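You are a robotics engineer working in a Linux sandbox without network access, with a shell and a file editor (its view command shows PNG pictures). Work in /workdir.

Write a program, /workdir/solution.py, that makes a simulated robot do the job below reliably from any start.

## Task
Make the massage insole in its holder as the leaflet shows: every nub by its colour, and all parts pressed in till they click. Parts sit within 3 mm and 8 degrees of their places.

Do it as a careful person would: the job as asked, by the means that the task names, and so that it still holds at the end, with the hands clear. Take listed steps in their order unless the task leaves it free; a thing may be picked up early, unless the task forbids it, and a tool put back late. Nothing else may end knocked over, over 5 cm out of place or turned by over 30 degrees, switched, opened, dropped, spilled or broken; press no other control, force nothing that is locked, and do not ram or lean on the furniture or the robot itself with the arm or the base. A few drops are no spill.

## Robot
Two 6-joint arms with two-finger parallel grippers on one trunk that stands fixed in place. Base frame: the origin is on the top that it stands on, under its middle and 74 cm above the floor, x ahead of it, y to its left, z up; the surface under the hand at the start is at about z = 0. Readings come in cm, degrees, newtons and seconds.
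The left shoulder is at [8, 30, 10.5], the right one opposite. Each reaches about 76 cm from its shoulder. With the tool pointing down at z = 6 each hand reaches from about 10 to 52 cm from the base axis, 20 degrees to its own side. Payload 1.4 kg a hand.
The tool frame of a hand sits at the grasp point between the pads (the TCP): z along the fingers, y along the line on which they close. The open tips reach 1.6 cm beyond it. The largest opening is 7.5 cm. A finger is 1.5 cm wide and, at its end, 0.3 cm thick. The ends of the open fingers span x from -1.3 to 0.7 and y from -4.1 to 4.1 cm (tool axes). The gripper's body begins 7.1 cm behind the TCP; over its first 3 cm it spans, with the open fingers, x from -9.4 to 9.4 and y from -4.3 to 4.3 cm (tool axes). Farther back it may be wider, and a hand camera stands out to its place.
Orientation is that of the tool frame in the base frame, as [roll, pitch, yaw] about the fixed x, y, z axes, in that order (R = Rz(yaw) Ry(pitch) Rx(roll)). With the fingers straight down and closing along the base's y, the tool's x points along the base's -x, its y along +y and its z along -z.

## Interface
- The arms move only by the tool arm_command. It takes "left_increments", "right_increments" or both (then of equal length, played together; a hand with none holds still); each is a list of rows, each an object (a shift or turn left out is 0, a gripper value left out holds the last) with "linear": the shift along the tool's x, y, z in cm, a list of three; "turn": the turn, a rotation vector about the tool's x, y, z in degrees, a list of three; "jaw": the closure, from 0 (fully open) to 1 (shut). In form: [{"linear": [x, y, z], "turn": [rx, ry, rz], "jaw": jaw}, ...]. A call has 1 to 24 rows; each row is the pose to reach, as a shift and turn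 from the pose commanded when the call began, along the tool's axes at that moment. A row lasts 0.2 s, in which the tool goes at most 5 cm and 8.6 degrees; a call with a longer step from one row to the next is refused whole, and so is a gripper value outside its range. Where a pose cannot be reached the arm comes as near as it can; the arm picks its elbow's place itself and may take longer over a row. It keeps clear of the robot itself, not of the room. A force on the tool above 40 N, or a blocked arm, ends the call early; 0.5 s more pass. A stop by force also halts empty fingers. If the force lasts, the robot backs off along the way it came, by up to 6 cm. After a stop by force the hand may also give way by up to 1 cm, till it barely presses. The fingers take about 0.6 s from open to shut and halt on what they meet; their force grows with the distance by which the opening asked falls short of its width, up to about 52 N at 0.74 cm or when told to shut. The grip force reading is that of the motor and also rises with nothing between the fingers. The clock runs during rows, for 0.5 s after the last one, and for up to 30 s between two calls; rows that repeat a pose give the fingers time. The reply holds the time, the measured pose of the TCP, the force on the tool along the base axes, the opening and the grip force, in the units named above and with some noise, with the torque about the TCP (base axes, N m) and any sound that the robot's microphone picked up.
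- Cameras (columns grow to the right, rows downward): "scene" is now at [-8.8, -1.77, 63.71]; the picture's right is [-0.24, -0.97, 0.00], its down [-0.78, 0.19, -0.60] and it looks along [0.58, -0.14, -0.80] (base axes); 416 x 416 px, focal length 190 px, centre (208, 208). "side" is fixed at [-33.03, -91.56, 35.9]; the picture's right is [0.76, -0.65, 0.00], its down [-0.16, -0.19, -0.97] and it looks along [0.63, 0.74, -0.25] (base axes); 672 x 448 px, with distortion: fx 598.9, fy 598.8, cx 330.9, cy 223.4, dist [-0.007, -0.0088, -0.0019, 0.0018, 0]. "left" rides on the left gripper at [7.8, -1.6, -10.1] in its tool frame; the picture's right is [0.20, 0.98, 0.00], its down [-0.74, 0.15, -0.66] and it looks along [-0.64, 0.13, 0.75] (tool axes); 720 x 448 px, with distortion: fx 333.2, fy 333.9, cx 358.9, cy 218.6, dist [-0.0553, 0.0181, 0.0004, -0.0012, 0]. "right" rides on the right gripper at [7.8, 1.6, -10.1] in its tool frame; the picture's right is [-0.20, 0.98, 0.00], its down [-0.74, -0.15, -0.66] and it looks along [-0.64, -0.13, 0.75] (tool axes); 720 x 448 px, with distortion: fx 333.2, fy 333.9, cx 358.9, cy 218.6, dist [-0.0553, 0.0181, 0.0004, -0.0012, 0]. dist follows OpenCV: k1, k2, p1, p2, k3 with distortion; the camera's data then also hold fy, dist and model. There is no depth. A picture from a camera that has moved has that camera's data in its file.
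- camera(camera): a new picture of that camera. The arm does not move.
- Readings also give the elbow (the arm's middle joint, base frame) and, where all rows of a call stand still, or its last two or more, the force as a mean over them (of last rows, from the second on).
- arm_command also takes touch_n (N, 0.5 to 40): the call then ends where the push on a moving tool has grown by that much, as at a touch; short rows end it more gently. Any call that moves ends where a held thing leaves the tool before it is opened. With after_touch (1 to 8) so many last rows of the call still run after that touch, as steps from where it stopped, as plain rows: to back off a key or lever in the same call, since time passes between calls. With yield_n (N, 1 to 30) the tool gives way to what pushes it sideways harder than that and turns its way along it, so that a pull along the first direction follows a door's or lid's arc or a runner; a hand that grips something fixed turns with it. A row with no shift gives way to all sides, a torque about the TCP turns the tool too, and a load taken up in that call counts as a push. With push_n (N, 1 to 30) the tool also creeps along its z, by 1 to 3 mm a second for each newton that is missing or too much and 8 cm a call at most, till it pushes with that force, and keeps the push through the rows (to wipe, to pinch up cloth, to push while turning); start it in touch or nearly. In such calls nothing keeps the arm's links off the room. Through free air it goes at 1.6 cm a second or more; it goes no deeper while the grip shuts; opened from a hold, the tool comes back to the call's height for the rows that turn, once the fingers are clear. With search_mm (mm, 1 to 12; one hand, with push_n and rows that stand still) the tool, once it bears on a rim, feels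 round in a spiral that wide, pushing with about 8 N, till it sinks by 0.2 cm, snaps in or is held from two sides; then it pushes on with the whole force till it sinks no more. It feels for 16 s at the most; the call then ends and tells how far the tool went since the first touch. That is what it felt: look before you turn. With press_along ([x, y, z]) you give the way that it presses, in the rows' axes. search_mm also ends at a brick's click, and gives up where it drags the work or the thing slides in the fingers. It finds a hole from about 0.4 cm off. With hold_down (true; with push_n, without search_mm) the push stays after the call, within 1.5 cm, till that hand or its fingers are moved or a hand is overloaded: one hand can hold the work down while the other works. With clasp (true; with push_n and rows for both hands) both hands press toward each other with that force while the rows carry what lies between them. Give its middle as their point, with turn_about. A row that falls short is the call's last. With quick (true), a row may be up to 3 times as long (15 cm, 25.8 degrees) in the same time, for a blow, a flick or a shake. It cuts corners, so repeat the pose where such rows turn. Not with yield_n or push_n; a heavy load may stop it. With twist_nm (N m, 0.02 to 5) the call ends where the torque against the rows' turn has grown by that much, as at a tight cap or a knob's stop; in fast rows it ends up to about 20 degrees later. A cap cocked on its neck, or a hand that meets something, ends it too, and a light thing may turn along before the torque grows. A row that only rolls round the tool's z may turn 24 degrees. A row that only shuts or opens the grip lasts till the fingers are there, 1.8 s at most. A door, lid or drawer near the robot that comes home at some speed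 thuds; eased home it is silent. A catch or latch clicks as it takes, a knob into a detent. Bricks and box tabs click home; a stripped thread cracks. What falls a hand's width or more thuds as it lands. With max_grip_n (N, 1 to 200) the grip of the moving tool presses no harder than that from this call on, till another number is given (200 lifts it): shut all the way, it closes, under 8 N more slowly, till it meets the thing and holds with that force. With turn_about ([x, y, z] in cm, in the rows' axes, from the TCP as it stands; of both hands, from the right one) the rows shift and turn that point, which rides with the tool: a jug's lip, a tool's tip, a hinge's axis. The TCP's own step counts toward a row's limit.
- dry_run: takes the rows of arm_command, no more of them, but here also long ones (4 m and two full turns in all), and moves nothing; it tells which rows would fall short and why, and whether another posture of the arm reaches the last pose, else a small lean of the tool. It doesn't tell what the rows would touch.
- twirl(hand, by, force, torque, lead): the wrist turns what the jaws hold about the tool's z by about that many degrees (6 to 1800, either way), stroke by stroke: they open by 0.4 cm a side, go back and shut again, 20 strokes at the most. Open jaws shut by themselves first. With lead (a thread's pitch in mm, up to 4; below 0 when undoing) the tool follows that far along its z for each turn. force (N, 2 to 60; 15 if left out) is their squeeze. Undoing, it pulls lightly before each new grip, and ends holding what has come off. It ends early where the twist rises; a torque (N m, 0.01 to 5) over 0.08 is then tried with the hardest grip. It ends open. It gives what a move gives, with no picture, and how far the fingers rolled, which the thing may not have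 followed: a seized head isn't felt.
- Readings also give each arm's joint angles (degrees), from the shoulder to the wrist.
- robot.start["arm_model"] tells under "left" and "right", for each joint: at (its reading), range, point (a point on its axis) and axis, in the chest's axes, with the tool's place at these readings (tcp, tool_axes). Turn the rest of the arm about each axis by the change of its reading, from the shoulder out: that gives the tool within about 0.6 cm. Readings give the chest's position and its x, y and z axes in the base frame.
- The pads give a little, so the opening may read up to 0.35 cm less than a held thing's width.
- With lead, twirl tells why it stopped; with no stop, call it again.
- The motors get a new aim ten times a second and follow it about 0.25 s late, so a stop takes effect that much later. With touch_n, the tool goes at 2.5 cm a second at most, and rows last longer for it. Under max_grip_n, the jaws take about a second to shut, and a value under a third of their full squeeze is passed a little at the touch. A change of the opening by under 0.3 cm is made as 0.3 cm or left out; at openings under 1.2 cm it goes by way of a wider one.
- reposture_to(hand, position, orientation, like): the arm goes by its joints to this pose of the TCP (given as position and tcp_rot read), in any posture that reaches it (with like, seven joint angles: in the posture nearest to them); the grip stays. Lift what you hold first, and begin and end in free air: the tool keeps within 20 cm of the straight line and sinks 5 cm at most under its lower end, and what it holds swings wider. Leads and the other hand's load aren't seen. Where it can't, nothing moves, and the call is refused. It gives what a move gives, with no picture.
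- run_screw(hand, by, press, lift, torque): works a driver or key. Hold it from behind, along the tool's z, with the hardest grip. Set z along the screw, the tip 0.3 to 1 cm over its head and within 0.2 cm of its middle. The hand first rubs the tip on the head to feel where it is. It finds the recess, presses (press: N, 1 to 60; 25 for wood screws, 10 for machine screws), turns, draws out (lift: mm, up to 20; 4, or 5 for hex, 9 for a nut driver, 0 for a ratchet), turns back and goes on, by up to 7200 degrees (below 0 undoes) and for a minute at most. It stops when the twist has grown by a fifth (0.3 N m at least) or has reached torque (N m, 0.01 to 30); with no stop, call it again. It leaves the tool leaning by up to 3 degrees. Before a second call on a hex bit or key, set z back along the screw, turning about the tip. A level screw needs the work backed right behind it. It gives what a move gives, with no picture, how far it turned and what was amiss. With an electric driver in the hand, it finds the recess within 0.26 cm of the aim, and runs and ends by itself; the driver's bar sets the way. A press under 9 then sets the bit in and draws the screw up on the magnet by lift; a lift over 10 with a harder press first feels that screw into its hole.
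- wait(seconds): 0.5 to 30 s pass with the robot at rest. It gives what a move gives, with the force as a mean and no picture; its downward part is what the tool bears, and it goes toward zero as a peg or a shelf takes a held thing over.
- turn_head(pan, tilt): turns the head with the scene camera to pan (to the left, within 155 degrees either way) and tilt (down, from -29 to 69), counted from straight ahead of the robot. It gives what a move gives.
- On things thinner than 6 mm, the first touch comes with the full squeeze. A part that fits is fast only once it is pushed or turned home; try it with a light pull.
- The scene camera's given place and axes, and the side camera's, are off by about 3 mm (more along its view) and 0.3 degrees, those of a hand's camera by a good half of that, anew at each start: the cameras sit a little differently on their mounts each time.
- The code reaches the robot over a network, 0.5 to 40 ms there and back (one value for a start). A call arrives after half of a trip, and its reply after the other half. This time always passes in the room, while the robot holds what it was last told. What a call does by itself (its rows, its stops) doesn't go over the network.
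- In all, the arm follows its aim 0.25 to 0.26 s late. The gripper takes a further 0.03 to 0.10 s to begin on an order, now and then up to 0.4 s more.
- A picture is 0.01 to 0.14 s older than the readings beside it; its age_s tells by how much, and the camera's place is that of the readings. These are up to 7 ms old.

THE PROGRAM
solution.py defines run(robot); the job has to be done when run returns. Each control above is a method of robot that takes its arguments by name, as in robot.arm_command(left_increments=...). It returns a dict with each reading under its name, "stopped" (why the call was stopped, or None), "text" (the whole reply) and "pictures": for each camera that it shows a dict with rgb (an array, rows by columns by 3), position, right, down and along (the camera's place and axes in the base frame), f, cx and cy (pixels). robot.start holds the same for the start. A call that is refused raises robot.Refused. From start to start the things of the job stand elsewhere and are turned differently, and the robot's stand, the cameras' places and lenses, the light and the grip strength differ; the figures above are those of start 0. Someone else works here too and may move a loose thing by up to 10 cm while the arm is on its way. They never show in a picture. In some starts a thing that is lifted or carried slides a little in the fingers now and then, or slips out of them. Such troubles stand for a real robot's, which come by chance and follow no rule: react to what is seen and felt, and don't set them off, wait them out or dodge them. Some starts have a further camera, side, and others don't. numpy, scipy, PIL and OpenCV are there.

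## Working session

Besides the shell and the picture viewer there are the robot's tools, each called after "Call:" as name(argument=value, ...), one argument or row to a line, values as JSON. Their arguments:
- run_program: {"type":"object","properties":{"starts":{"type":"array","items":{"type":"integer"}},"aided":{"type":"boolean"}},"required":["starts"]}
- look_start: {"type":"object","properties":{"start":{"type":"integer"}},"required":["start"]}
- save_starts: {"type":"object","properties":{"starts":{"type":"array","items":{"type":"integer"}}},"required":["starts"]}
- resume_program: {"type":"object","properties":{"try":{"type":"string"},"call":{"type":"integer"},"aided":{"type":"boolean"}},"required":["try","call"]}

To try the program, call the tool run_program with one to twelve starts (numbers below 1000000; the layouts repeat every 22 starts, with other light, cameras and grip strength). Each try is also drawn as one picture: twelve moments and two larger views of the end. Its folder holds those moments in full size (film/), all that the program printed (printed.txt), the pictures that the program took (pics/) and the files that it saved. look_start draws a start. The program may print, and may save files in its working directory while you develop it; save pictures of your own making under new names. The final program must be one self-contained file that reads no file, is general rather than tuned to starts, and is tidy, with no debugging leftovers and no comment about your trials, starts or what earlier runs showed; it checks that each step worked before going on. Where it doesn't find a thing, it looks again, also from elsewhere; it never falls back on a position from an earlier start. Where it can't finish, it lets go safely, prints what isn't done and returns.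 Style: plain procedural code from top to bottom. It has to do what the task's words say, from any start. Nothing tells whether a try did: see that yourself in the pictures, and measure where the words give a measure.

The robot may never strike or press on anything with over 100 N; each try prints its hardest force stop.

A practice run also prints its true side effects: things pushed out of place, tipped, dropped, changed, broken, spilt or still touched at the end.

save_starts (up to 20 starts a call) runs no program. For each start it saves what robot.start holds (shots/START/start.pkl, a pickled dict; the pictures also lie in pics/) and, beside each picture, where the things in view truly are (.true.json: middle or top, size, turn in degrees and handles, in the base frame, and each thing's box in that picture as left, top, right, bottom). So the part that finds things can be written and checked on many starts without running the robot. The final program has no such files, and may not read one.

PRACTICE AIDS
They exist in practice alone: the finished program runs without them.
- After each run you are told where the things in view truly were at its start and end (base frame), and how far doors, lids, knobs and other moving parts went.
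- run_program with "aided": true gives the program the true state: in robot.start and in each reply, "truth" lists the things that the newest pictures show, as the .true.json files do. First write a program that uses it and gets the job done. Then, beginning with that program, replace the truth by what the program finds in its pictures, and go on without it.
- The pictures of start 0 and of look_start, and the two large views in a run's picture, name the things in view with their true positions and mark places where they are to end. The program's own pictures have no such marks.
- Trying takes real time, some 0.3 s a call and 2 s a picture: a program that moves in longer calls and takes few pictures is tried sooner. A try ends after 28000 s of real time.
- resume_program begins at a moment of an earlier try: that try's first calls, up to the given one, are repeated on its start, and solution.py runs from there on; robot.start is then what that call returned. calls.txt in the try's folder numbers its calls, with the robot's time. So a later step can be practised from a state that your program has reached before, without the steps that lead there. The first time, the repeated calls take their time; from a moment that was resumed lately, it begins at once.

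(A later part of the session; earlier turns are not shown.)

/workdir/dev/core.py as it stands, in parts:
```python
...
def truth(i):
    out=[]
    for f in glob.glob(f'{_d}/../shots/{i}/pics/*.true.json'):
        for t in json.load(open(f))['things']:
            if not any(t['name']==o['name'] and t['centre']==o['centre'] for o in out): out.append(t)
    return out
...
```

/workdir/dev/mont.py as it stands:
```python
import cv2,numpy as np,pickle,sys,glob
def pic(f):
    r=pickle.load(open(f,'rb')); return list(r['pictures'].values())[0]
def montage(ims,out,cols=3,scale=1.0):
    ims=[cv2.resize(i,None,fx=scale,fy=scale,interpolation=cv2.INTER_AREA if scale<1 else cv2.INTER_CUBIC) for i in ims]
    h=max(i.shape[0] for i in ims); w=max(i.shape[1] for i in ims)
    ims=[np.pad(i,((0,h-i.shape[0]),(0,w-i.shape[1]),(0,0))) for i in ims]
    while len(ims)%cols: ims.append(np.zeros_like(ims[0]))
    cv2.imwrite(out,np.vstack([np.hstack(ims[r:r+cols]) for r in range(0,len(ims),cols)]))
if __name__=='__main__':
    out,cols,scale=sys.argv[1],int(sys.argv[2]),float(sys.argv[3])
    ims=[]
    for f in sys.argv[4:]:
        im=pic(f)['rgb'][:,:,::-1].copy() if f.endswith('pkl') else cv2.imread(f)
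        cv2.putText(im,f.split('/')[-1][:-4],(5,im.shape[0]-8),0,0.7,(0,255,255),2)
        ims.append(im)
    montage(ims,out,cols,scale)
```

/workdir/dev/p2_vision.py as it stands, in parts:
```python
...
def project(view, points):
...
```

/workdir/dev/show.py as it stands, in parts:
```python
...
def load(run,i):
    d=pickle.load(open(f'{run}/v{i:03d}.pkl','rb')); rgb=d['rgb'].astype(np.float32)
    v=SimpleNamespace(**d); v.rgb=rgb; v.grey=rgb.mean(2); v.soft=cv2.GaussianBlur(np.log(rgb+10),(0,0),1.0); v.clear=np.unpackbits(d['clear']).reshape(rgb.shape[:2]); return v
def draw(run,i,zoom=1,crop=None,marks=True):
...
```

```bash
cd /workdir/dev; cat p4_things.py p5_steps.py
```

```text
# ---------------------------------------------------------------- keeping track of things
# Each arm remembers where it saw a thing, and from which joint angles, so that its own errors cancel.

def make_thing(name, z, shape, kind, search, least, **more):
    thing = SimpleNamespace(name=name, z=z, shape=shape, kind=kind, search=search, least=least, slides=0,
                            large=True, rough=None, seen={})
    vars(thing).update(more)
    return thing


def make_pad(name, colour, body):
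    return make_thing(name, SOCKET_TOP, lambda eye: [silhouette(body, eye, 60)], colour,
                      lambda view, *area: find_pad(view, colour, body[:, :2].max(0), *area), 30, large=False)


def where(arm, thing):
    if arm.name not in thing.seen:
        return thing.rough
    joints, local = thing.seen[arm.name]
    return forward(arm.side, joints + arm.offsets) @ local


def sight(work, arm, thing, view):
    """Find a thing in a picture: where it was, else round about. Tells whether it was found."""
    last = where(arm, thing)
    for radius, turn in ((0, 0), (4, 8), (18, 40))[arm.name not in thing.seen:]:
        guess, spread, reaches = last, [0.5, 0.5, 0.5, 1, 1, 1], (16, 8, 5, 3, 2, 2)
        if radius:
            guess = thing.search(view, last[:2, 3], radius, thing.z, yaw_of(last) + np.arange(-turn, turn + 1, 2))[1]
            spread, reaches = [1, 1, 1, 3, 3, 3], (22, 14, 10, 6, 4, 2, 2)
        if not thing.large:
            spread = np.r_[spread[:2], 0.25, 0.5, 0.5, spread[5]]
        elif not radius and np.abs(arm.joints - thing.seen[arm.name][0]).max() < 8:
            spread = [0.15, 0.15, 0.1, 0.3, 0.3, 0.3]
        masked = copy(view)
        masked.clear = view.clear.copy()
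        for part in work.parts if thing is work.bed else []:
            if part.state == 'in':
                hide(masked, apply(guess @ part.seat, part.body), 6)
        found = fit(masked, thing.shape, guess, spread, thing.kind, reaches, thing.slides)
        if found.share > 0.75 and found.count > (thing.least if radius else 25) and slant_of(found.pose) < 10:
            if np.linalg.norm(difference(found.pose, last)[:2]) > 3:
                thing.seen = {}
            thing.seen[arm.name] = arm.joints, np.linalg.inv(hand(arm)) @ found.pose
            place = learn(arm, found, thing.z) if thing.large else found.pose
            thing.rough = flat(*place[:2, 3], thing.z, yaw_of(place))
            for socket in work.nubs if thing is work.board else []:
                work.nubs[socket] = colour_of(view, found.pose @ pose((*socket, 0))) or work.nubs[socket]
            return True
    return False


def survey(work, things):
    """Search the whole table for things with the head's camera."""
    view = make_view(work.robot.camera(camera='scene')['pictures']['scene'])
    for thing in things:
        score, place = thing.search(view, np.array([28.0, 0.0]), 48, thing.z, np.arange(-42, 43, 3))
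        say('survey', thing.name, '%.2f' % score, place[:3, 3], '%.0f' % yaw_of(place))  #DBG
        thing.rough, thing.seen = place if score > 0.3 else thing.rough, {}


def bring(work, arm, goal, jaw=None, height=8.0):
    """Park the other arm and travel to a pose."""
    for other in work.arms:
        if other is not arm and np.linalg.norm(difference(other.home, hand(other))[:3]) > 3:
            travel(other, other.home, height=11)
    if not (travel(arm, goal, jaw, height) or travel(arm, goal, jaw, height + 3)):
        raise Trouble(f'the {arm.name} arm is blocked')


def locate(work, arm, thing):
    """Look for a thing from above, from more than one side, and with the head's camera if that fails."""
    for attempt, (distance, turn) in enumerate(((27, 0), (36, 30), (30, 0), (36, -30))):
        if attempt == 2:
            travel(arm, arm.home, height=11)
            survey(work, [thing])
        target = thing.rough[:3, 3]
        bring(work, arm, viewpoint(arm, target, distance, bearing(arm, target) + turn), None if arm.loaded else 0.0, 11)
        if sight(work, arm, thing, look(arm)):
            return
    raise Trouble(f'the {thing.name} is not to be found')


# ---------------------------------------------------------------- gripping

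def grip_pose(seat, yaw, tilt):
    """The tool's pose with the fingertips round a seat and just clear of it."""
    return hand_pose(apply(flat(*seat, yaw), (0.01 * tilt - 0.52, 0, 0.24)), yaw, tilt, FINGER_CORNER)


def comfort(arm, tool):
    """How well a pose suits an arm: off the ends of its joints, elbow bent, camera clear of its base."""
    joints = inverse(arm.side, tool) - arm.offsets
    camera = np.hypot(*(apply(tool, arm.mount[:3, 3])[:2] - (6, 30 * arm.side)))
    return (min(margin(arm, tool), 5) + 0.15 * min(inverse(arm.side, raised(tool, 2))[2], 45) + min(camera - 13, 0)
            - 0.01 * abs(joints[5]))


def room(work, tool, width):
    """The least distance from the fingers to the parts in the footbed, for a tool pose in the footbed's frame."""
    fingers = apply(tool, [(x, side * (width / 2 + 0.45), 0.7) for x in np.linspace(-1.3, 0.7, 6) for side in (1, -1)])
    return min([1.0] + [(np.linalg.norm((fingers - part.seat[:3, 3])[:, :2] / part.half_size, axis=1).min() - 1)
                        * part.half_size[1] for part in work.parts if part.state == 'in'])


def plan(work, part, source, target):
    """Choose the arm and the grips, in the part's frame, for taking a part at one pose and seating it at another."""
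    best = None
    for arm in work.arms:
        for tilt in range(0, 37, 3):
            grips = [grip_pose(part.grip_at, turn, tilt) for turn in part.turns]
            taking = np.array([comfort(arm, source @ grip) for grip in grips])
            seating = np.array([comfort(arm, target @ grip) + 15 * min(room(work, part.seat @ grip, width) - 0.5, 0)
                                for grip, width in zip(grips, part.widths)])
            if part.keyed:
                taking = seating = np.minimum(taking, seating)
            score = min(taking.max(), seating.max()) + 0.1 * (taking.max() + seating.max()) - 0.08 * tilt
            if best is None or score > best.score:
                turn = part.turns[seating.argmax()] - part.turns[taking.argmax()]
                best = SimpleNamespace(score=score, arm=arm, taking=grips[taking.argmax()], tilt=tilt,
                                       seat=part.seat @ flat(0, 0, 0, turn), width=part.widths[taking.argmax()])
    say('plan', part.name, best.arm.name, 'score %.1f' % best.score, 'tilt', best.tilt, 'turns %.0f %.0f' % (yaw_of(best.taking @ pose(turn=(0, 180, 0))), yaw_of(best.seat @ best.taking @ pose(turn=(0, 180, 0)))))  #DBG
    if min(margin(best.arm, source @ best.taking), margin(best.arm, target @ np.linalg.inv(part.seat) @ best.seat @ best.taking)) < -3:
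        raise Trouble(f'no arm reaches both the {part.name} and its place')
    return best


def holds(arm, width):
    return 0.6 * width < arm.gap < width + 0.25


def take(work, part):
    """Pick a part up. Gives the plan for it, with its pose in the tool's frame as held."""
    source, base = part.source, work.holder if part.source is work.bed else work.bed
    for _ in range(8):
        spot = part.spot(work, part)
        grip = plan(work, part, source.rough @ spot, base.rough @ part.seat)
        arm = grip.arm
        unseen = [thing for thing in (base, source) if arm.name not in thing.seen]
        if unseen:
            for thing in unseen:
                locate(work, arm, thing)
            continue
        bring(work, arm, raised(where(arm, source) @ spot @ grip.taking, 2.3), jaw_for(grip.width + part.slack))
        if not sight(work, arm, source, look(arm)):
            source.seen = {}
            continue
        goal = where(arm, source) @ spot @ grip.taking
        miss = difference(raised(goal, 2.3), hand(arm))
        if np.linalg.norm(miss[:3]) > 0.9 or np.linalg.norm(miss[3:]) > 6:
            continue
        if source is work.board and work.nubs[part.socket] != part.colour:
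            continue
        if not lower(arm, goal, FINGER_CORNER, (0.25, 0.4, 0.16)):
            continue
        view = look(arm)
        if not sight(work, arm, source, view):
            drive(arm, raised(goal, 2.3))
            continue
        grip.held = np.linalg.inv(hand(arm)) @ where(arm, source) @ spot
        say('held', grip.held[:3, 3], 'wanted', np.linalg.inv(grip.taking)[:3, 3])  #DBG
        send(arm, [arm.aim] * 4, 1.0, max_grip_n=part.squeeze)
        if holds(arm, grip.width):
            drive(arm, raised(hand(arm), 3.5), pace=1.2)
        if holds(arm, grip.width):
            part.state, arm.loaded = 'held', True
            grip.held[:3, 3] -= (0, apply(grip.held, part.grip_at)[1], 0)
            grip.grasped = grip.held
            return grip
        set_jaw(arm, grip.width + part.slack)
        drive(arm, raised(hand(arm), 2.3))
    raise Trouble(f'the {part.name} could not be picked up')


def look_in_hand(work, grip, part):
    """Take a picture, measure the held part in it and mask it out."""
    arm = grip.arm
    view = look(arm)
    local = copy(view)
    local.camera = arm.mount
    if part.source is work.bed:
        squash = np.array([1, min(arm.gap / grip.width, 1), 1])
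        found = fit(local, lambda eye: [rows * np.tile(squash, 2) for rows in footbed_contour()], grip.held,
                    [0.4, 0.2, 0.4, 2, 4, 2], 'bright', (20, 12, 8, 5, 3, 2, 2))
        body = footbed_outline(60)[:, :3] * (squash + 0.03)
    else:
        spread = [0.05, 0.03, 0.05, 0.3, 0.3, 0.3] if part.source is work.board else [0.1, 0.05, 0.1, 0.4, 0.4, 1]
        found = fit(local, lambda eye: [silhouette(part.body, eye, 60)], grip.grasped, spread, part.colour,
                    (8, 5, 3, 2, 2))
        body = part.body
    if found.share > 0.6:
        grip.held = found.pose
    if part.source is work.bed:
        cv2.fillPoly(view.clear, [project(local, apply(grip.held, body)).astype(np.int32)], 0)
    else:
        hide(local, apply(grip.held, body), 7)
    return view


# ---------------------------------------------------------------- the steps

def lay_footbed(work, part):
    holder, bed = work.holder, work.bed
    grip = take(work, part)
    arm = grip.arm

    def goal():
        return where(arm, holder) @ part.seat @ np.linalg.inv(grip.held)

    aside = 8 * np.sign(hand(arm)[1, 3] - goal()[1, 3])
    bring(work, arm, pose((0, aside, 3.5)) @ goal(), height=7.5)
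    sight(work, arm, holder, look_in_hand(work, grip, part))
    bring(work, arm, raised(goal(), 1.8), height=7.5)
    for _ in range(4):
        view = look_in_hand(work, grip, part)
        rim = fit(view, lambda eye: [straight_edges(HOLDER_RIM, (60, 20, 60))], where(arm, holder),
                  [0.02, 0.2, 0.1, 0.2, 0.2, 0.5], 'any', (8, 5, 3, 2, 2))
        seat = (rim.pose if rim.share > 0.6 else where(arm, holder)) @ part.seat
        miss = difference(seat, hand(arm) @ grip.held) * (1, 1, 0, 1, 1, 1)
        say('bed miss', miss)  #DBG
        if np.hypot(*miss[:2]) < 0.12 and abs(miss[5]) < 0.5:
            break
        poise(arm, grip.held, raised(seat, 0.9), 0.7)
    drive(arm, raised(hand(arm), seat[2, 3] - (hand(arm) @ grip.held)[2, 3] - 0.1), pace=0.5)
    set_jaw(arm, 7.5)
    drive(arm, raised(hand(arm), 4), pace=1.5)
    bed.z, bed.rough, bed.seen = HOLDER_TOP + FOOTBED_THICKNESS, holder.rough @ part.seat, {}
    part.state, arm.loaded = 'laid', False


def insert(work, grip, part):
    """Set a held part's stem into its hole, by light touches that are each checked in a picture."""
    arm, bed = grip.arm, work.bed
    for approach in range(4):
        joints = inverse(arm.side, where(arm, bed) @ grip.seat @ np.linalg.inv(grip.held))
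        joints[1] += 2.3 / jacobian(arm.side, joints)[2, 1]
        bring(work, arm, forward(arm.side, joints))
        for touches in range(6):
            if not sight(work, arm, bed, look_in_hand(work, grip, part)):
                locate(work, arm, bed)
                break
            tip, hole = grip.held @ pose((0, 0, -STEM)), where(arm, bed) @ grip.seat
            miss = difference(hole, hand(arm) @ tip)
            say('miss', part.name, touches, miss, 'in tool', miss[:3] @ hand(arm)[:3, :3], 'held', grip.held[:3, 3])  #DBG
            if miss[2] > 0.4 and np.hypot(*miss[:2]) < 0.35:
                return True
            if np.hypot(*wrist_step(arm, tip, hole)[1:3]) > 3 or touches == 5:
                break
            if touches > 1:
                hole = hole @ flat(0, 0, 0, 137 * touches + 60 * approach) @ flat(0.1, 0, 0, -137 * touches - 60 * approach)
            poise(arm, tip, hole, 0.55)
            probe(arm, tip[:3, 3], (hand(arm) @ tip - hole)[2, 3] + 0.1)
    return False


def press_on_top(work, arm, part):
    """Press a part that stands in its hole with the shut fingertips. Tells whether it clicked."""
    top = apply(part.seat, (0, 0, part.body[:, 2].max() + 0.15))
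    tips = (0, 0, 1.6)
    for force in (22, 27):
        bed = where(arm, work.bed)
        options = [hand_pose(apply(bed, top), yaw_of(bed) + turn, tilt, tips)
                   for turn in range(-90, 91, 15) for tilt in (0, 10, 20)]
        local = np.linalg.inv(bed) @ max(options, key=lambda option: comfort(arm, option) - 0.08 * slant_of(option @ pose(turn=(0, 180, 0))))
        bring(work, arm, raised(bed @ local, 2), 1.0)
        if not sight(work, arm, work.bed, look(arm)):
            locate(work, arm, work.bed)
            continue
        if lower(arm, raised(where(arm, work.bed) @ local, 0.3), tips, (0.2, 0.2, 0.25)):
            probe(arm, tips, 0.4)
            press(arm, tips, force)
        drive(arm, raised(hand(arm), 2.5))
        say('on top', force, arm.clicked)  #DBG
        if arm.clicked:
            return True
    return False


def install(work, part):
    say('INSTALL', part.name)  #DBG
    grip = take(work, part)
    arm = grip.arm
    if part.source is work.board:
        del work.nubs[part.socket]
    arm.clicked = False
    if not insert(work, grip, part):
        raise Trouble(f'the {part.name} does not go into its hole')
    press(arm, grip.held[:3, 3], 23)
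    say('pressed', part.name, arm.clicked)  #DBG
    set_jaw(arm, arm.gap + 0.8)
    drive(arm, raised(hand(arm), 3), pace=1.0)
    part.state, arm.loaded = 'in', False
    if not (arm.clicked or press_on_top(work, arm, part)):
        raise Trouble(f'the {part.name} did not click')


def nub_spot(work, part):
    """The socket of the next nub of a part's colour, in the board's frame."""
    sockets = [socket for colour in (part.colour, None) for socket in work.nubs if work.nubs[socket] == colour]
    if not sockets:
        raise Trouble(f'there is no {part.name} left')
    part.socket = sockets[0]
    return pose((*part.socket, 0))


def make_part(name, source, seat, body, turns, widths, **more):
    part = SimpleNamespace(name=name, source=source, seat=pose(seat), body=body, half_size=body[:, :2].max(0),
                           turns=turns, widths=np.broadcast_to(widths, len(turns)), state='waiting', keyed=True,
                           grip_at=(0, 0, 0), slack=2.0, squeeze=35, spot=lambda work, part: np.eye(4))
    vars(part).update(more)
    return part


def make_work(robot):
    work = SimpleNamespace(robot=robot, arms=[make_arm(robot, name) for name in SIDES], nubs=dict.fromkeys(SOCKETS))
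    work.holder = make_thing('holder', HOLDER_TOP, lambda eye: [footbed_outline(168) * (0.99, 0.985, 1, 1, 1, 1)],
                             'line', lambda view, *area: find_outline(view, 'line', *area), 30)
    work.bed = make_thing('footbed', RAIL_TOP + FOOTBED_THICKNESS, lambda eye: footbed_contour(), 'bright',
                          lambda view, *area: find_outline(view, 'bright', *area), 50)
    work.board = make_thing('nub board', SOCKET_TOP, lambda eye: board_contour(eye, work.nubs), 'any', find_board, 40,
                            slides=2)
    heel, arch = turned(HEEL), turned(ARCH, ARCH_STRETCH)
    work.pads = [make_pad('heel cushion', 'green', heel), make_pad('arch support', 'orange', arch)]
    around = np.arange(-135, 136, 15)
    nubs = [make_part(colour + ' nub', work.board, (*hole, 0), turned(NUB), around, 1.2, keyed=False, colour=colour,
                      slack=1.4, spot=nub_spot)
            for hole, colour in zip(NUB_HOLES, 4 * ['black'] + 3 * ['blue'] + 3 * ['yellow'])]
    work.parts = [make_part('footbed', work.bed, (0, 0, FOOTBED_THICKNESS), footbed_outline(60), [WAIST_YAW], 6.3,
                            grip_at=(*WAIST, -FOOTBED_THICKNESS), squeeze=20),
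                  nubs[0],
                  make_part('heel cushion', work.pads[0], (*HEEL_HOLE, 0), heel, around, 4.0, colour='green'),
                  make_part('arch support', work.pads[1], (*ARCH_SLOT, 0), arch, [-90, 0, 90], [4.8, 2.6, 4.8], colour='orange')] + nubs[1:]
    return work


def run(robot):
    work = make_work(robot)
    for arm in work.arms:
        synchronise(arm)
        calibrate_camera(arm)
    survey(work, [work.holder, work.bed, work.board])
    for pad in work.pads:
        pad.rough = work.bed.rough
    survey(work, work.pads)
    lay_footbed(work, work.parts[0])
    for part in work.parts[1:]:
        install(work, part)
    for arm in work.arms:
        travel(arm, arm.home, height=11)
```

```bash
cd /workdir; ls; ls tries 2>/dev/null | tail -20; ls start0/pics; cat dev/show.py dev/sum.py dev/ed.py dev/core.py
```

```text
__pycache__
dev
pics
runs
shots
solution.py
start0
tmp
000_left.json
000_left.png
000_right.json
000_right.png
000_scene.json
000_scene.png
000_side.json
000_side.png
import sys,os
from core import *
from mont import montage
def load(run,i):
    d=pickle.load(open(f'{run}/v{i:03d}.pkl','rb')); rgb=d['rgb'].astype(np.float32)
    v=SimpleNamespace(**d); v.rgb=rgb; v.grey=rgb.mean(2); v.soft=cv2.GaussianBlur(np.log(rgb+10),(0,0),1.0); v.clear=np.unpackbits(d['clear']).reshape(rgb.shape[:2]); return v
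def draw(run,i,zoom=1,crop=None,marks=True):
    v=load(run,i); im=v.rgb.astype(np.uint8)[:,:,::-1].copy()
    g=min(2.0,150/np.percentile(im,90)); im=np.clip(im*max(g,1),0,255).astype(np.uint8)
    x0,y0,x1,y1=crop or (0,0,im.shape[1],im.shape[0])
    im=cv2.resize(im[y0:y1,x0:x1],None,fx=zoom,fy=zoom,interpolation=cv2.INTER_CUBIC)
    f=f'{run}/v{i:03d}.fits'; k=0
    if marks and os.path.exists(f):
        f=open(f,'rb')
        while True:
            try: px=pickle.load(f)
            except EOFError: break
            for p in px: cv2.circle(im,tuple((((p-(x0,y0)+.5)*zoom-.5)*16).astype(int).tolist()),12,[(0,0,255),(0,255,0),(255,0,255),(255,255,0)][k%4],-1,cv2.LINE_AA,4)
            k+=1
    cv2.putText(im,str(i),(5,im.shape[0]-8),0,0.7,(0,255,255),2); return im
if __name__=='__main__':
    # show.py run cols zoom crop|- idx...
    run=sorted(glob.glob(f'/workdir/runs/{sys.argv[1]}*'))[-1]; crop=None if sys.argv[4]=='-' else (240,60,480,260) if sys.argv[4]=='tip' else tuple(map(int,sys.argv[4].split(',')))
    montage([draw(run,int(i.rstrip('n')),float(sys.argv[3]),crop,not i.endswith('n')) for i in sys.argv[5:]],'/workdir/tmp/a.png',int(sys.argv[2]))
import sys,glob,re
for run in sorted(glob.glob(f'/workdir/runs/{sys.argv[1]}*'),key=lambda r:int(r.split('start')[1])):
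    out=[]; t=0; looks=0; cur=None
    for l in open(run+'/log.txt'):
        m=re.match(r'  send t=(\S+)',l)
        if m: t=float(m[1])
        if l.startswith('LOOK'): looks+=1
        if l.startswith('INSTALL'): out.append('| '+l.split()[1][:4]+':')
        if l.startswith('plan'): out.append('p')
        if l.startswith('poise'): out.append('.')
        if l.startswith('miss'): out.append(re.search(r' (\d+) \[',l)[1])
        if l.startswith('bed miss'): out.append('b')
        if l.startswith('pressed'): out.append('+' if 'True' in l else '-')
        if l.startswith('on top'): out.append('T+' if 'True' in l else 'T-')
        if l.startswith('NOTE'): out.append('<'+l[5:].strip()+'>')
        if 'stopped' in l: out.append('<STOP>')
        if 'heard' in l and not re.search(r'heard: snap\s*$',l): out.append('<'+l[l.index('heard'):].strip()[:30]+'>')
        if l.startswith('<run_path>') or re.match(r'\w*(Error|Refused)',l): out.append(' !! '+l.strip())
    print(run.split('/')[-1],'t=%.0f'%t,'looks',looks,''.join(out).replace('|',' |'))
def sub(f,a,b):
    s=open(f).read(); assert s.count(a)==1,(f,a,s.count(a)); open(f,'w').write(s.replace(a,b))
def between(f,a,b,new):
    s=open(f).read(); i=s.index(a); j=s.index(b,i) if b else len(s); open(f,'w').write(s[:i]+new+s[j:])
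import os,glob,pickle,json,time
_d=os.path.dirname(os.path.abspath(__file__))
for _f in sorted(glob.glob(_d+'/p[0-9]_*.py')): exec(compile(open(_f).read(),_f,'exec'))
np.set_printoptions(linewidth=200,precision=2,suppress=True)
def shot(i): return pickle.load(open(f'{_d}/../shots/{i}/start.pkl','rb'))
def truth(i):
    out=[]
    for f in glob.glob(f'{_d}/../shots/{i}/pics/*.true.json'):
        for t in json.load(open(f))['things']:
            if not any(t['name']==o['name'] and t['centre']==o['centre'] for o in out): out.append(t)
    return out
def tpose(things,name):
    t=[t for t in things if t['name']==name][0]
    if name=='insole holder': return flat(*t['centre'][:2],2.0,t['yaw']+90)@pose((0,-.8,0))
    return flat(*t['centre'][:2],t['foot_top_z'][1],t['yaw']+90)
```

View /workdir/start0/pics/000_scene.png

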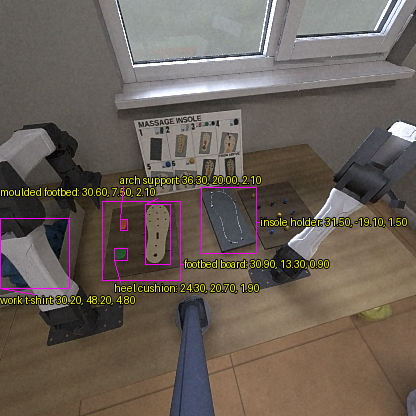

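```bash
cd /workdir; ls runs | head -60; ls tmp | head -40; cat dev/lf.py | head -40; ls runs/017*start9* | head -100 | tr '\n' ' '; df -h /workdir | tail -1; nproc
```

```text
003_start1
004_start0
004_start3
005_start3
006_start0
006_start3
007_start0
007_start3
008_start0
008_start3
009_start0
009_start3
010_start0
010_start3
011_start0
012_start0
013_start0
013_start3
014_start3
015_start3
016_start0
016_start1
016_start3
016_start6
017_start10
017_start11
017_start12
017_start13
017_start14
017_start15
017_start2
017_start4
017_start5
017_start7
017_start8
017_start9
a.png
b.png
c.png
holdmean.png
m0.png
m1.png
med_left.npy
med_right.npy
nubviews.pkl
side0.png
from core import *
from mont import montage
ims=[]
for i in range(22):
    s=shot(i); t=truth(i); h=tpose(t,'insole holder')
    best=None
    for cam in ('scene','side'):
        v=make_view(s['pictures'][cam])
        if cam!='scene': continue
        # plane: leaning sheet at x~55..66
        c=h[:3,3]
        ys=np.linspace(32,-32,256)+c[1]; ts=np.linspace(32,-4,144)
        Y,T=np.meshgrid(ys,ts)
        P=np.dstack([52+T*0.45,Y,T*0.9])
        im=sample(v.rgb,project(v,P)).astype(np.uint8)[:,:,::-1].copy()
        im=cv2.resize(im,None,fx=1.5,fy=1.5,interpolation=cv2.INTER_CUBIC)
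        cv2.putText(im,str(i),(3,20),0,.7,(0,255,255),2)
        ims.append(im)
montage(ims,'/workdir/tmp/a.png',4)
calls.txt film film.png log.txt pics printed.txt solution.py v001.fits v001.pkl v002.fits v002.pkl v003.fits v003.pkl v004.fits v004.pkl v005.fits v005.pkl v006.fits v006.pkl v007.fits v007.pkl v008.fits v008.pkl v009.fits v009.pkl v010.fits v010.pkl v011.fits v011.pkl v012.fits v012.pkl v013.fits v013.pkl v014.fits v014.pkl v015.fits v015.pkl v016.fits v016.pkl v017.fits v017.pkl v018.fits v018.pkl v019.fits v019.pkl v020.fits v020.pkl v021.fits v021.pkl v022.fits v022.pkl v023.fits v023.pkl v024.fits v024.pkl v025.fits v025.pkl v026.fits v026.pkl v027.fits v027.pkl v028.fits v028.pkl v029.fits v029.pkl v030.fits v030.pkl v031.fits v031.pkl v032.fits v032.pkl v033.fits v033.pkl v034.fits v034.pkl v035.fits v035.pkl v036.fits v036.pkl v037.fits v037.pkl v038.fits v038.pkl v039.fits v039.pkl v040.fits v040.pkl v041.fits v041.pkl v042.fits v042.pkl v043.fits v043.pkl v044.fits v044.pkl v045.fits v045.pkl v046.fits v046.pkl v047.fits /dev/vda        252G  3.7G   78G   5% /
2
```

```bash
cd /workdir/dev; cat > lf2.py <<'E'
from core import *
from mont import montage
from show import load
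import re
# find hand views which show the leaflet best
best=[]
for run in sorted(glob.glob('/workdir/runs/017*')):
    for f in sorted(glob.glob(run+'/v*.pkl')):
        d=pickle.load(open(f,'rb')); cam=d['camera']
        best.append((cam[2,2],run,int(f[-7:-4]),cam[:3,3]))
best.sort(key=lambda b:-b[0])
for b in best[:10]: print(b)
E
python3 lf2.py; ls ../shots/3/pics; python3 -c "
from core import *
for t in truth(3): print(t)
"
```

```text
(np.float64(-0.29705814853554174), '/workdir/runs/017_start7', 25, array([29.26, -7.05, 11.67]))
(np.float64(-0.3123874749045218), '/workdir/runs/017_start7', 43, array([29.18, -6.84, 10.59]))
(np.float64(-0.31523474122542244), '/workdir/runs/017_start7', 37, array([28.95, -6.73, 10.7 ]))
(np.float64(-0.3169701481419485), '/workdir/runs/017_start7', 31, array([28.82, -6.67, 10.36]))
(np.float64(-0.32712127706901367), '/workdir/runs/017_start7', 36, array([28.95, -6.64,  9.94]))
(np.float64(-0.3280469239363544), '/workdir/runs/017_start7', 48, array([29.1 , -6.73, 10.03]))
(np.float64(-0.32829600483977583), '/workdir/runs/017_start7', 47, array([29.08, -6.75,  9.99]))
(np.float64(-0.32833397858673674), '/workdir/runs/017_start7', 32, array([29.05, -6.64,  9.9 ]))
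(np.float64(-0.33007765700538394), '/workdir/runs/017_start7', 23, array([36.12, 32.32, 10.7 ]))
(np.float64(-0.330184729227782), '/workdir/runs/017_start7', 34, array([29.  , -6.6 , 10.04]))
000_left.json
000_left.png
000_left.true.json
000_right.json
000_right.png
000_right.true.json
000_scene.json
000_scene.png
000_scene.true.json
000_side.json
000_side.png
000_side.true.json
{'name': 'insole holder', 'centre': [30.6, 5.7, 1.5], 'size': [13.0, 28.4, 2.9], 'yaw': -91.0, 'tilt': 0, 'foot_top_z': [0.0, 2.9], 'box': [305, 238, 502, 286]}
{'name': 'moulded footbed', 'centre': [31.9, 25.9, 2.1], 'size': [9.2, 25.3, 0.8], 'yaw': -92.0, 'tilt': 0, 'foot_top_z': [1.7, 2.5], 'box': [324, 196, 445, 219]}
{'name': 'heel cushion', 'centre': [25.3, 38.9, 1.9], 'size': [4.0, 4.0, 1.6], 'yaw': -92.0, 'tilt': 0, 'foot_top_z': [1.1, 2.8], 'box': [342, 179, 362, 189]}
{'name': 'arch support', 'centre': [37.3, 38.5, 2.1], 'size': [2.6, 4.7, 1.9], 'yaw': -92.0, 'tilt': 0, 'foot_top_z': [1.1, 3.0], 'box': [399, 179, 422, 188]}
{'name': 'black massage nub', 'centre': [27.7, -13.5, 2.1], 'size': [1.2, 1.2, 1.9], 'yaw': -91.0, 'tilt': 0, 'foot_top_z': [1.1, 3.0], 'box': [390, 316, 400, 327]}
{'name': 'yellow massage nub', 'centre': [39.7, -13.7, 2.1], 'size': [1.2, 1.2, 1.9], 'yaw': -91.0, 'tilt': 0, 'foot_top_z': [1.1, 3.0], 'box': [485, 315, 497, 327]}
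{'name': 'blue massage nub', 'centre': [21.7, -13.4, 2.1], 'size': [1.2, 1.2, 1.9], 'yaw': -91.0, 'tilt': 0, 'foot_top_z': [1.1, 3.0], 'box': [342, 316, 351, 327]}
{'name': 'black massage nub', 'centre': [33.5, -19.6, 2.1], 'size': [1.2, 1.2, 1.9], 'yaw': -91.0, 'tilt': 0, 'foot_top_z': [1.1, 3.0], 'box': [446, 343, 458, 356]}
{'name': 'yellow massage nub', 'centre': [27.5, -19.5, 2.1], 'size': [1.2, 1.2, 1.9], 'yaw': -91.0, 'tilt': 0, 'foot_top_z': [1.1, 3.0], 'box': [395, 343, 406, 356]}
{'name': 'yellow massage nub', 'centre': [21.5, -19.4, 2.1], 'size': [1.2, 1.2, 1.9], 'yaw': -91.0, 'tilt': 0, 'foot_top_z': [1.1, 3.0], 'box': [342, 343, 354, 356]}
{'name': 'blue massage nub', 'centre': [33.4, -25.6, 2.1], 'size': [1.2, 1.2, 1.9], 'yaw': -91.0, 'tilt': 0, 'foot_top_z': [1.1, 3.0], 'box': [457, 375, 469, 390]}
{'name': 'blue massage nub', 'centre': [27.4, -25.5, 2.1], 'size': [1.2, 1.2, 1.9], 'yaw': -91.0, 'tilt': 0, 'foot_top_z': [1.1, 3.0], 'box': [400, 375, 413, 390]}
{'name': 'black massage nub', 'centre': [21.4, -25.4, 2.1], 'size': [1.2, 1.2, 1.9], 'yaw': -91.0, 'tilt': 0, 'foot_top_z': [1.1, 3.0], 'box': [344, 375, 355, 390]}
{'name': 'black massage nub', 'centre': [33.7, -13.6, 2.1], 'size': [1.2, 1.2, 1.9], 'yaw': -91.0, 'tilt': 0, 'foot_top_z': [1.1, 3.0], 'box': [438, 316, 449, 327]}
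{'name': 'footbed board', 'centre': [32.1, 31.7, 0.9], 'size': [25.0, 29.0, 1.8], 'yaw': -92.0, 'tilt': 0, 'foot_top_z': [0.0, 1.8], 'box': [312, 182, 477, 232]}
{'name': 'nub board', 'centre': [30.5, -21.1, 0.9], 'size': [25.0, 29.0, 1.8], 'yaw': -91.0, 'tilt': 0, 'foot_top_z': [0.0, 1.8], 'box': [294, 310, 600, 451]}
```

```bash
cd /workdir/dev; cat > lf2.py <<'E'
from core import *
from mont import montage
from show import load,draw
best=[]
for run in sorted(glob.glob('/workdir/runs/017*')):
    for f in sorted(glob.glob(run+'/v*.pkl')):
        d=pickle.load(open(f,'rb')); cam=d['camera']
        v=SimpleNamespace(**d)
        k=int(run.split('start')[1]); hy=5 if k in (1,2,3,4,5,8,9,11,12,13,16,18) else -19
        P=np.array([[56,hy+a,z] for a in (-18,18) for z in (3,22)],float)
        px=project(v,P); ok=np.all((px>0)&(px<(720,330)),1).sum()
        best.append((ok,cam[2,2],run,int(f[-7:-4])))
best.sort(key=lambda b:(-b[0],-b[1]))
for b in best[:6]: print(b)
montage([draw(b[2],b[3],1,None,False) for b in best[:4]],'/workdir/tmp/a.png',2)
E
python3 lf2.py; ls /workdir/tmp /workdir/pics
```

```text
(np.int64(3), np.float64(-0.42182364863240784), '/workdir/runs/017_start5', 17)
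(np.int64(3), np.float64(-0.42306887965930845), '/workdir/runs/017_start5', 15)
(np.int64(2), np.float64(-0.33007765700538394), '/workdir/runs/017_start7', 23)
(np.int64(2), np.float64(-0.340154914369791), '/workdir/runs/017_start7', 24)
(np.int64(2), np.float64(-0.3780728805777247), '/workdir/runs/017_start14', 21)
(np.int64(2), np.float64(-0.38122612977878095), '/workdir/runs/017_start10', 27)
/workdir/pics:

/workdir/tmp:
a.png
b.png
c.png
holdmean.png
m0.png
m1.png
med_left.npy
med_right.npy
nubviews.pkl
side0.png
```

View /workdir/tmp/a.png

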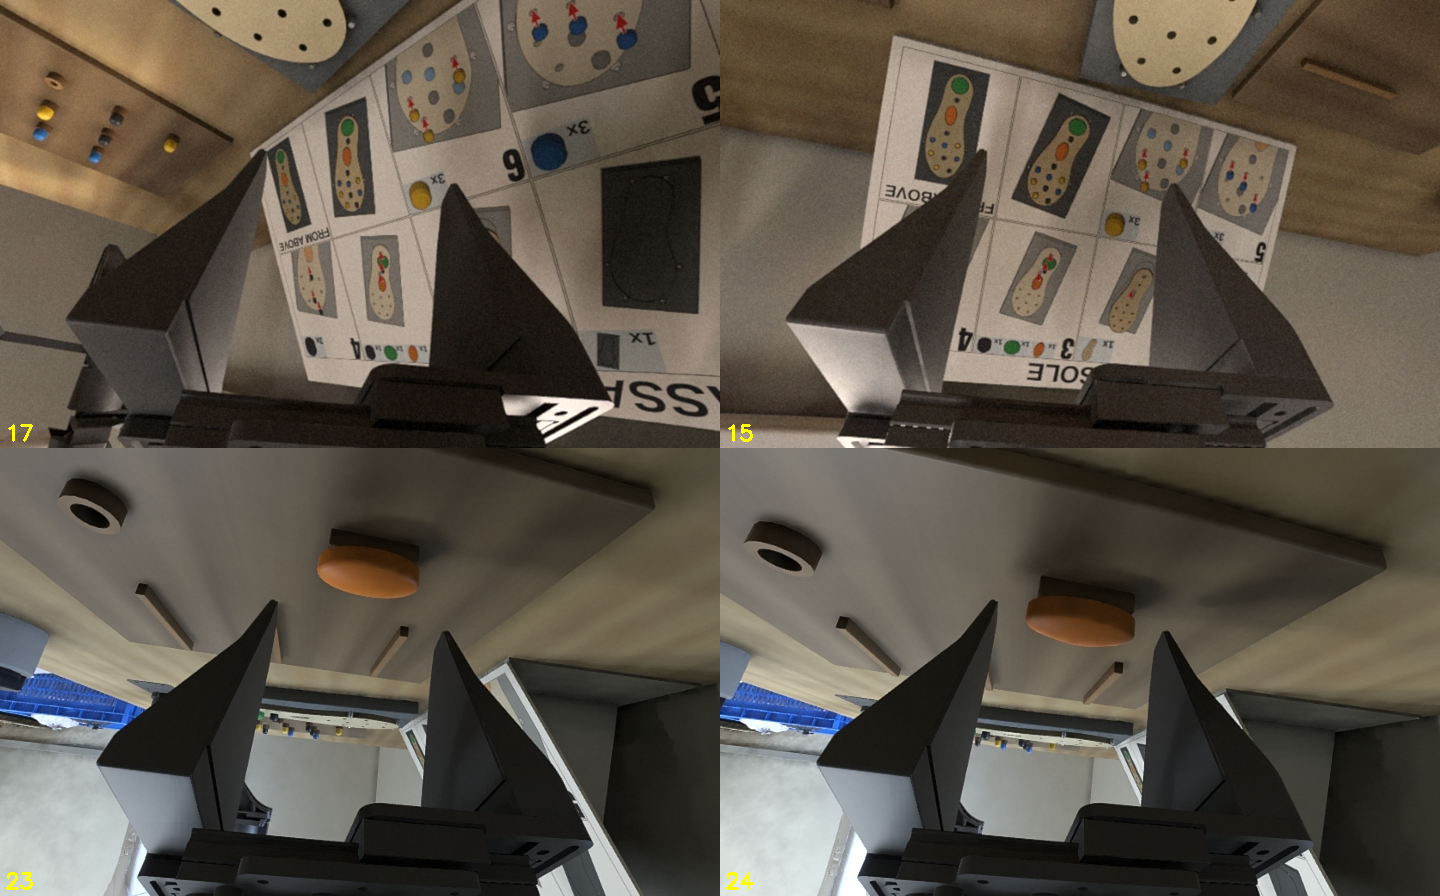

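```bash
cd /workdir/dev; cat > lf2.py <<'E'
from core import *
from mont import montage
from show import load,draw
r='/workdir/runs/017_start5'
a=draw(r,15,4,(170,50,420,230),False)[::-1,::-1].copy()
b=draw(r,17,3,(260,0,720,170),False)[::-1,::-1].copy()
import os
print(os.listdir('/workdir/runs/017_start9/film'))
cv2.imwrite('/workdir/tmp/a.png',np.vstack([cv2.copyMakeBorder(a,0,0,0,380,0),b]))
E
python3 lf2.py; cat /workdir/runs/017_start9/printed.txt | tail -5
```

```text
['02_44s.png', '03_69s.png', '10_401s.png', '05_117s.png', '01_15s.png', '00_0s.png', '04_91s.png', '07_195s.png', '06_155s.png', '08_247s.png', '09_306s.png', '11_485s.png']
```

View /workdir/tmp/a.png

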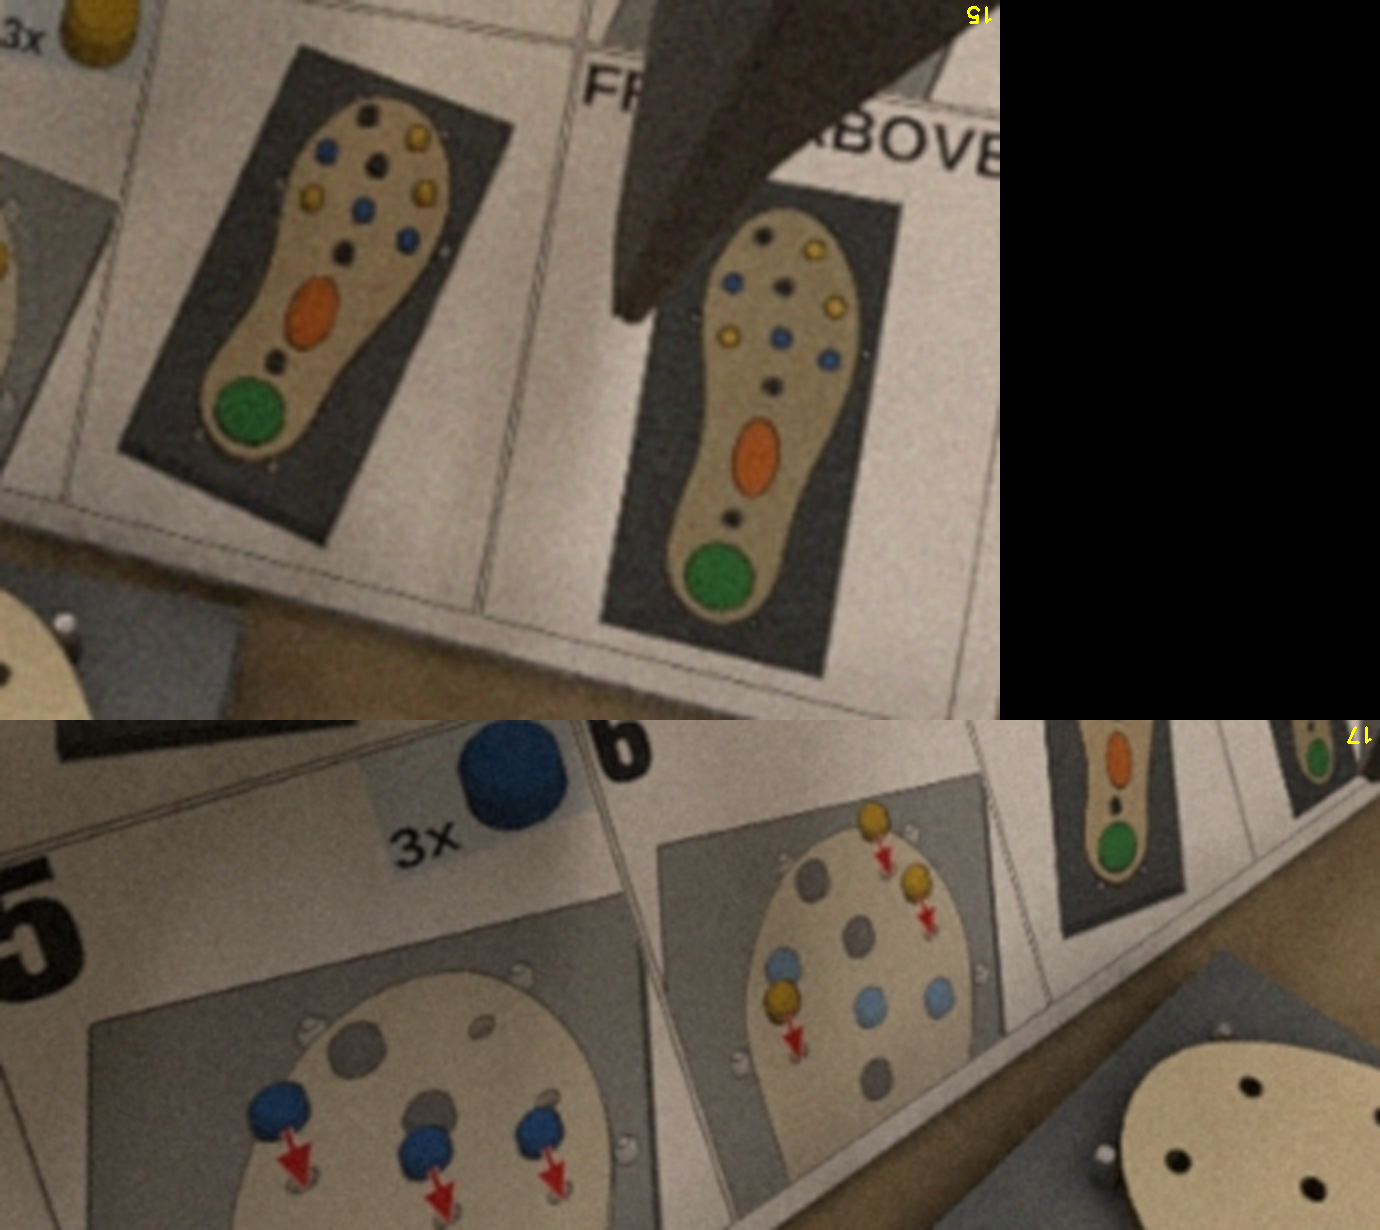

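View /workdir/runs/017_start9/film.png

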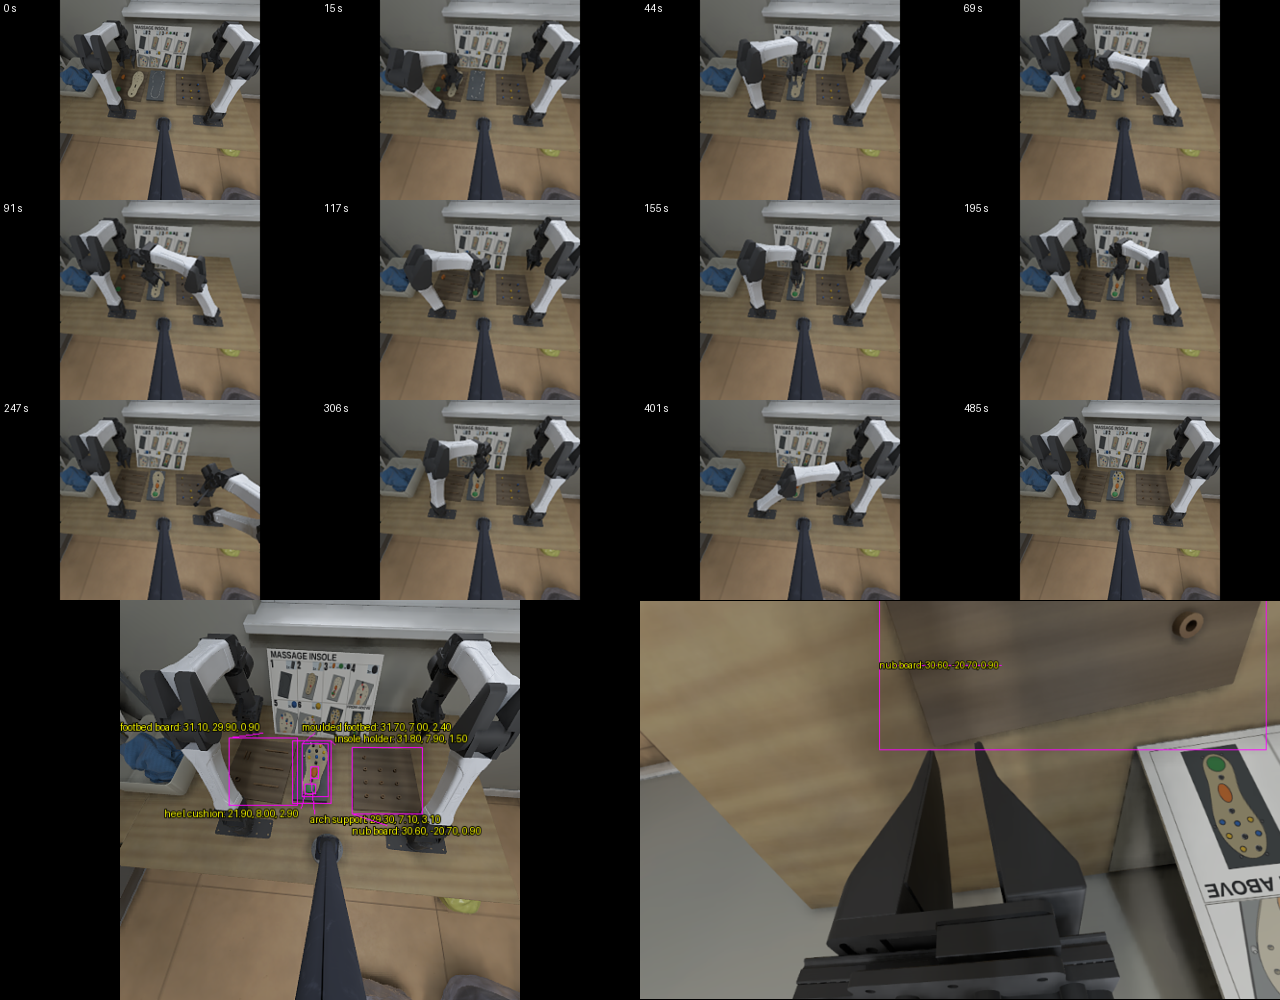

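```bash
cd /workdir/runs; grep -h -o "heard.*" 017*/log.txt | sort | uniq -c; grep -n -B3 -A3 "pop" 017_start14/log.txt | cut -c1-260; echo; grep -n "INSTALL\|left the\|0.0 *$" 017_start8/log.txt | cut -c1-300 | head -30
```

```text
      2 heard: pop
    106 heard: snap
135-  learn left [ 0.    0.59  0.06  2.58  1.05 -0.59] left over z 0.00 slant 0.03
136-miss heel cushion 2 [-0.   -0.01  0.57  0.35 -0.98 -0.06] in tool [-0.21  0.   -0.53] held [0.29 0.02 1.74]
137-  send t=101.0 left 8 None  at [ 21.3  -18.29   3.88] slack [-0.03  7.62  4.23  6.14  0.68  0.16] F [-0.2, -1.2, 21.4] gap 3.86 32.2  heard: snap
138:  send t=102.2 left 3 None  at [ 21.58 -18.68   4.59] slack [ 0.1   0.54  0.42  0.54 -0.18  0.03] F [2.1, -3.7, 3.6] gap 3.86 31.2  heard: pop
139-pressed heel cushion True
140-  send t=103.5 left 1 0.38  at [ 21.6  -18.79   4.76] slack [ 0.05  0.62  0.59  0.62 -0.32 -0.05] F [2.3, -6.1, 2.7] gap 4.66 0.1  
141-  send t=105.1 left 5 None  at [ 21.57 -18.81   7.92] slack [ 0.02  0.68 -0.38  0.27 -0.27 -0.  ] F [-3.4, 10.3, -2.8] gap 4.66 0.1  

13:  send t=8.7 left 8 0.0  at [27.81 27.28 16.43] slack [-0.25 -0.5   0.32  0.61 -0.25 -0.55] F [0.6, -1.5, 1.5] gap 7.5 0.0  
65:  send t=34.5 left 1 0.0  at [29.07  9.16  4.06] slack [ 0.27  0.92  0.72 -1.85 -1.06  0.76] F [1.1, 0.2, 5.7] gap 7.47 0.0  
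66:  send t=36.0 left 4 None  at [29.01  9.29  7.99] slack [ 0.42 -0.46 -0.82  0.43 -0.33  0.54] F [-0.7, 2.7, -2.5] gap 7.5 0.0  
67:INSTALL black nub
69:  send t=37.6 left 1 None  at [28.95  9.31 10.93] slack [ 0.17 -0.69 -0.52  0.22 -0.47  0.36] F [-0.9, 0.6, -2.0] gap 7.5 0.0  
71:  send t=43.2 right 13 0.0  at [29.48  2.96 16.18] slack [ 0.31 -0.09  0.44 -0.7   0.51 -0.12] F [-2.4, -4.2, -2.9] gap 7.5 0.0  
85:  send t=51.9 right 5 None  at [ 27.49 -13.37   3.64] slack [-0.25  0.24  0.91 -0.78 -0.04 -0.38] F [0.1, 0.4, 1.7] gap 2.6 0.0  
111:INSTALL heel cushion
124:  send t=86.0 left 1 0.2  at [25.07 39.5   5.75] slack [-0.28  0.01  0.58 -0.34  0.23 -0.19] F [1.5, 0.4, 1.8] gap 5.97 0.0  
131:  send t=89.8 left 4 1.0 {'max_grip_n': 35} at [25.06 39.61  3.44] slack [-0.26  0.02  0.38 -0.28 -0.39 -0.23] F [0.6, 0.9, 0.6] gap 3.7 30.0  
160:INSTALL arch support
161:plan arch support left score 13.6 tilt 0 turns 0 0
162:  send t=112.7 left 2 None  at [24.3   9.37 10.96] slack [ 0.06 -0.96 -0.16  0.17  0.32  0.19] F [0.5, -1.0, -2.2] gap 4.65 0.0  
166:plan arch support left score 13.7 tilt 0 turns 0 0
167:  send t=117.5 left 5 None  at [37.05 40.02  8.02] slack [ 0.34  0.41 -0.49 -0.49 -0.35 -0.7 ] F [-0.7, 0.3, -0.5] gap 7.5 0.0  
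168:  send t=118.8 left 1 0.39  at [36.86 39.9   5.95] slack [ 0.18  0.44  0.25 -0.44  0.15 -0.46] F [-2.3, -0.9, 0.7] gap 4.7 0.0  
171:  send t=120.2 left 4 None  at [36.96 40.15  3.82] slack [-0.08  0.24  0.82 -0.87  0.38  0.25] F [1.0, 0.2, 1.7] gap 4.7 0.0  
200:INSTALL black nub
202:  send t=143.2 left 2 None  at [31.66  8.03 10.76] slack [-0.03 -0.37 -1.3   0.9   0.16  0.2 ] F [-5.1, 2.8, -3.2] gap 3.17 0.0  
203:  send t=145.6 left 9 None  at [39.21 29.34 13.05] slack [-0.42 -1.38  0.04 -0.13 -0.35 -0.57] F [1.6, 0.5, -0.2] gap 3.17 0.0  
204:  send t=147.6 right 7 None  at [ 33.46 -13.72   7.98] slack [ 0.41 -0.55  0.63 -0.82  0.35  0.13] F [2.9, 1.7, 1.7] gap 1.93 0.0  
209:  send t=150.7 right 5 None  at [ 33.39 -13.67   3.57] slack [ 0.35  0.42  0.68 -0.72  0.25  0.16] F [0.7, -1.3, 0.9] gap 2.62 0.0  
264:INSTALL black nub
266:  send t=193.0 right 16 None  at [ 32.96 -19.77   7.97] slack [-0.29 -0.56  0.67 -0.5  -0.48 -0.6 ] F [4.0, 3.0, 1.0] gap 1.93 0.0  
271:  send t=196.2 right 5 None  at [ 32.77 -19.82   3.68] slack [-0.1   0.53  0.54 -0.65  0.59  0.21] F [0.6, 0.7, 1.4] gap 2.62 0.0  
295:  send t=211.3 right 1 0.74  at [39.89  6.93  4.75] slack [-0.01  0.85 -0.36  0.92 -0.1  -0.05] F [1.7, 0.0, 0.6] gap 1.93 0.0  
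296:  send t=212.9 right 5 None  at [39.85  6.96  7.96] slack [-0.07  0.69 -0.25  0.15 -0.1  -0.  ] F [-4.2, -4.8, -2.7] gap 1.93 0.0  
297:INSTALL black nub
299:  send t=217.6 right 15 None  at [ 20.39 -25.1    7.95] slack [0.3  0.07 0.3  0.39 0.74 0.97] F [1.3, 3.4, 1.6] gap 1.93 0.0  
319:  send t=232.7 right 8 None  at [42.74  8.59  6.08] slack [-0.01  0.39  0.01  0.36  0.41  0.46] F [-4.7, -7.2, -1.2] gap 1.18 0.0  
```

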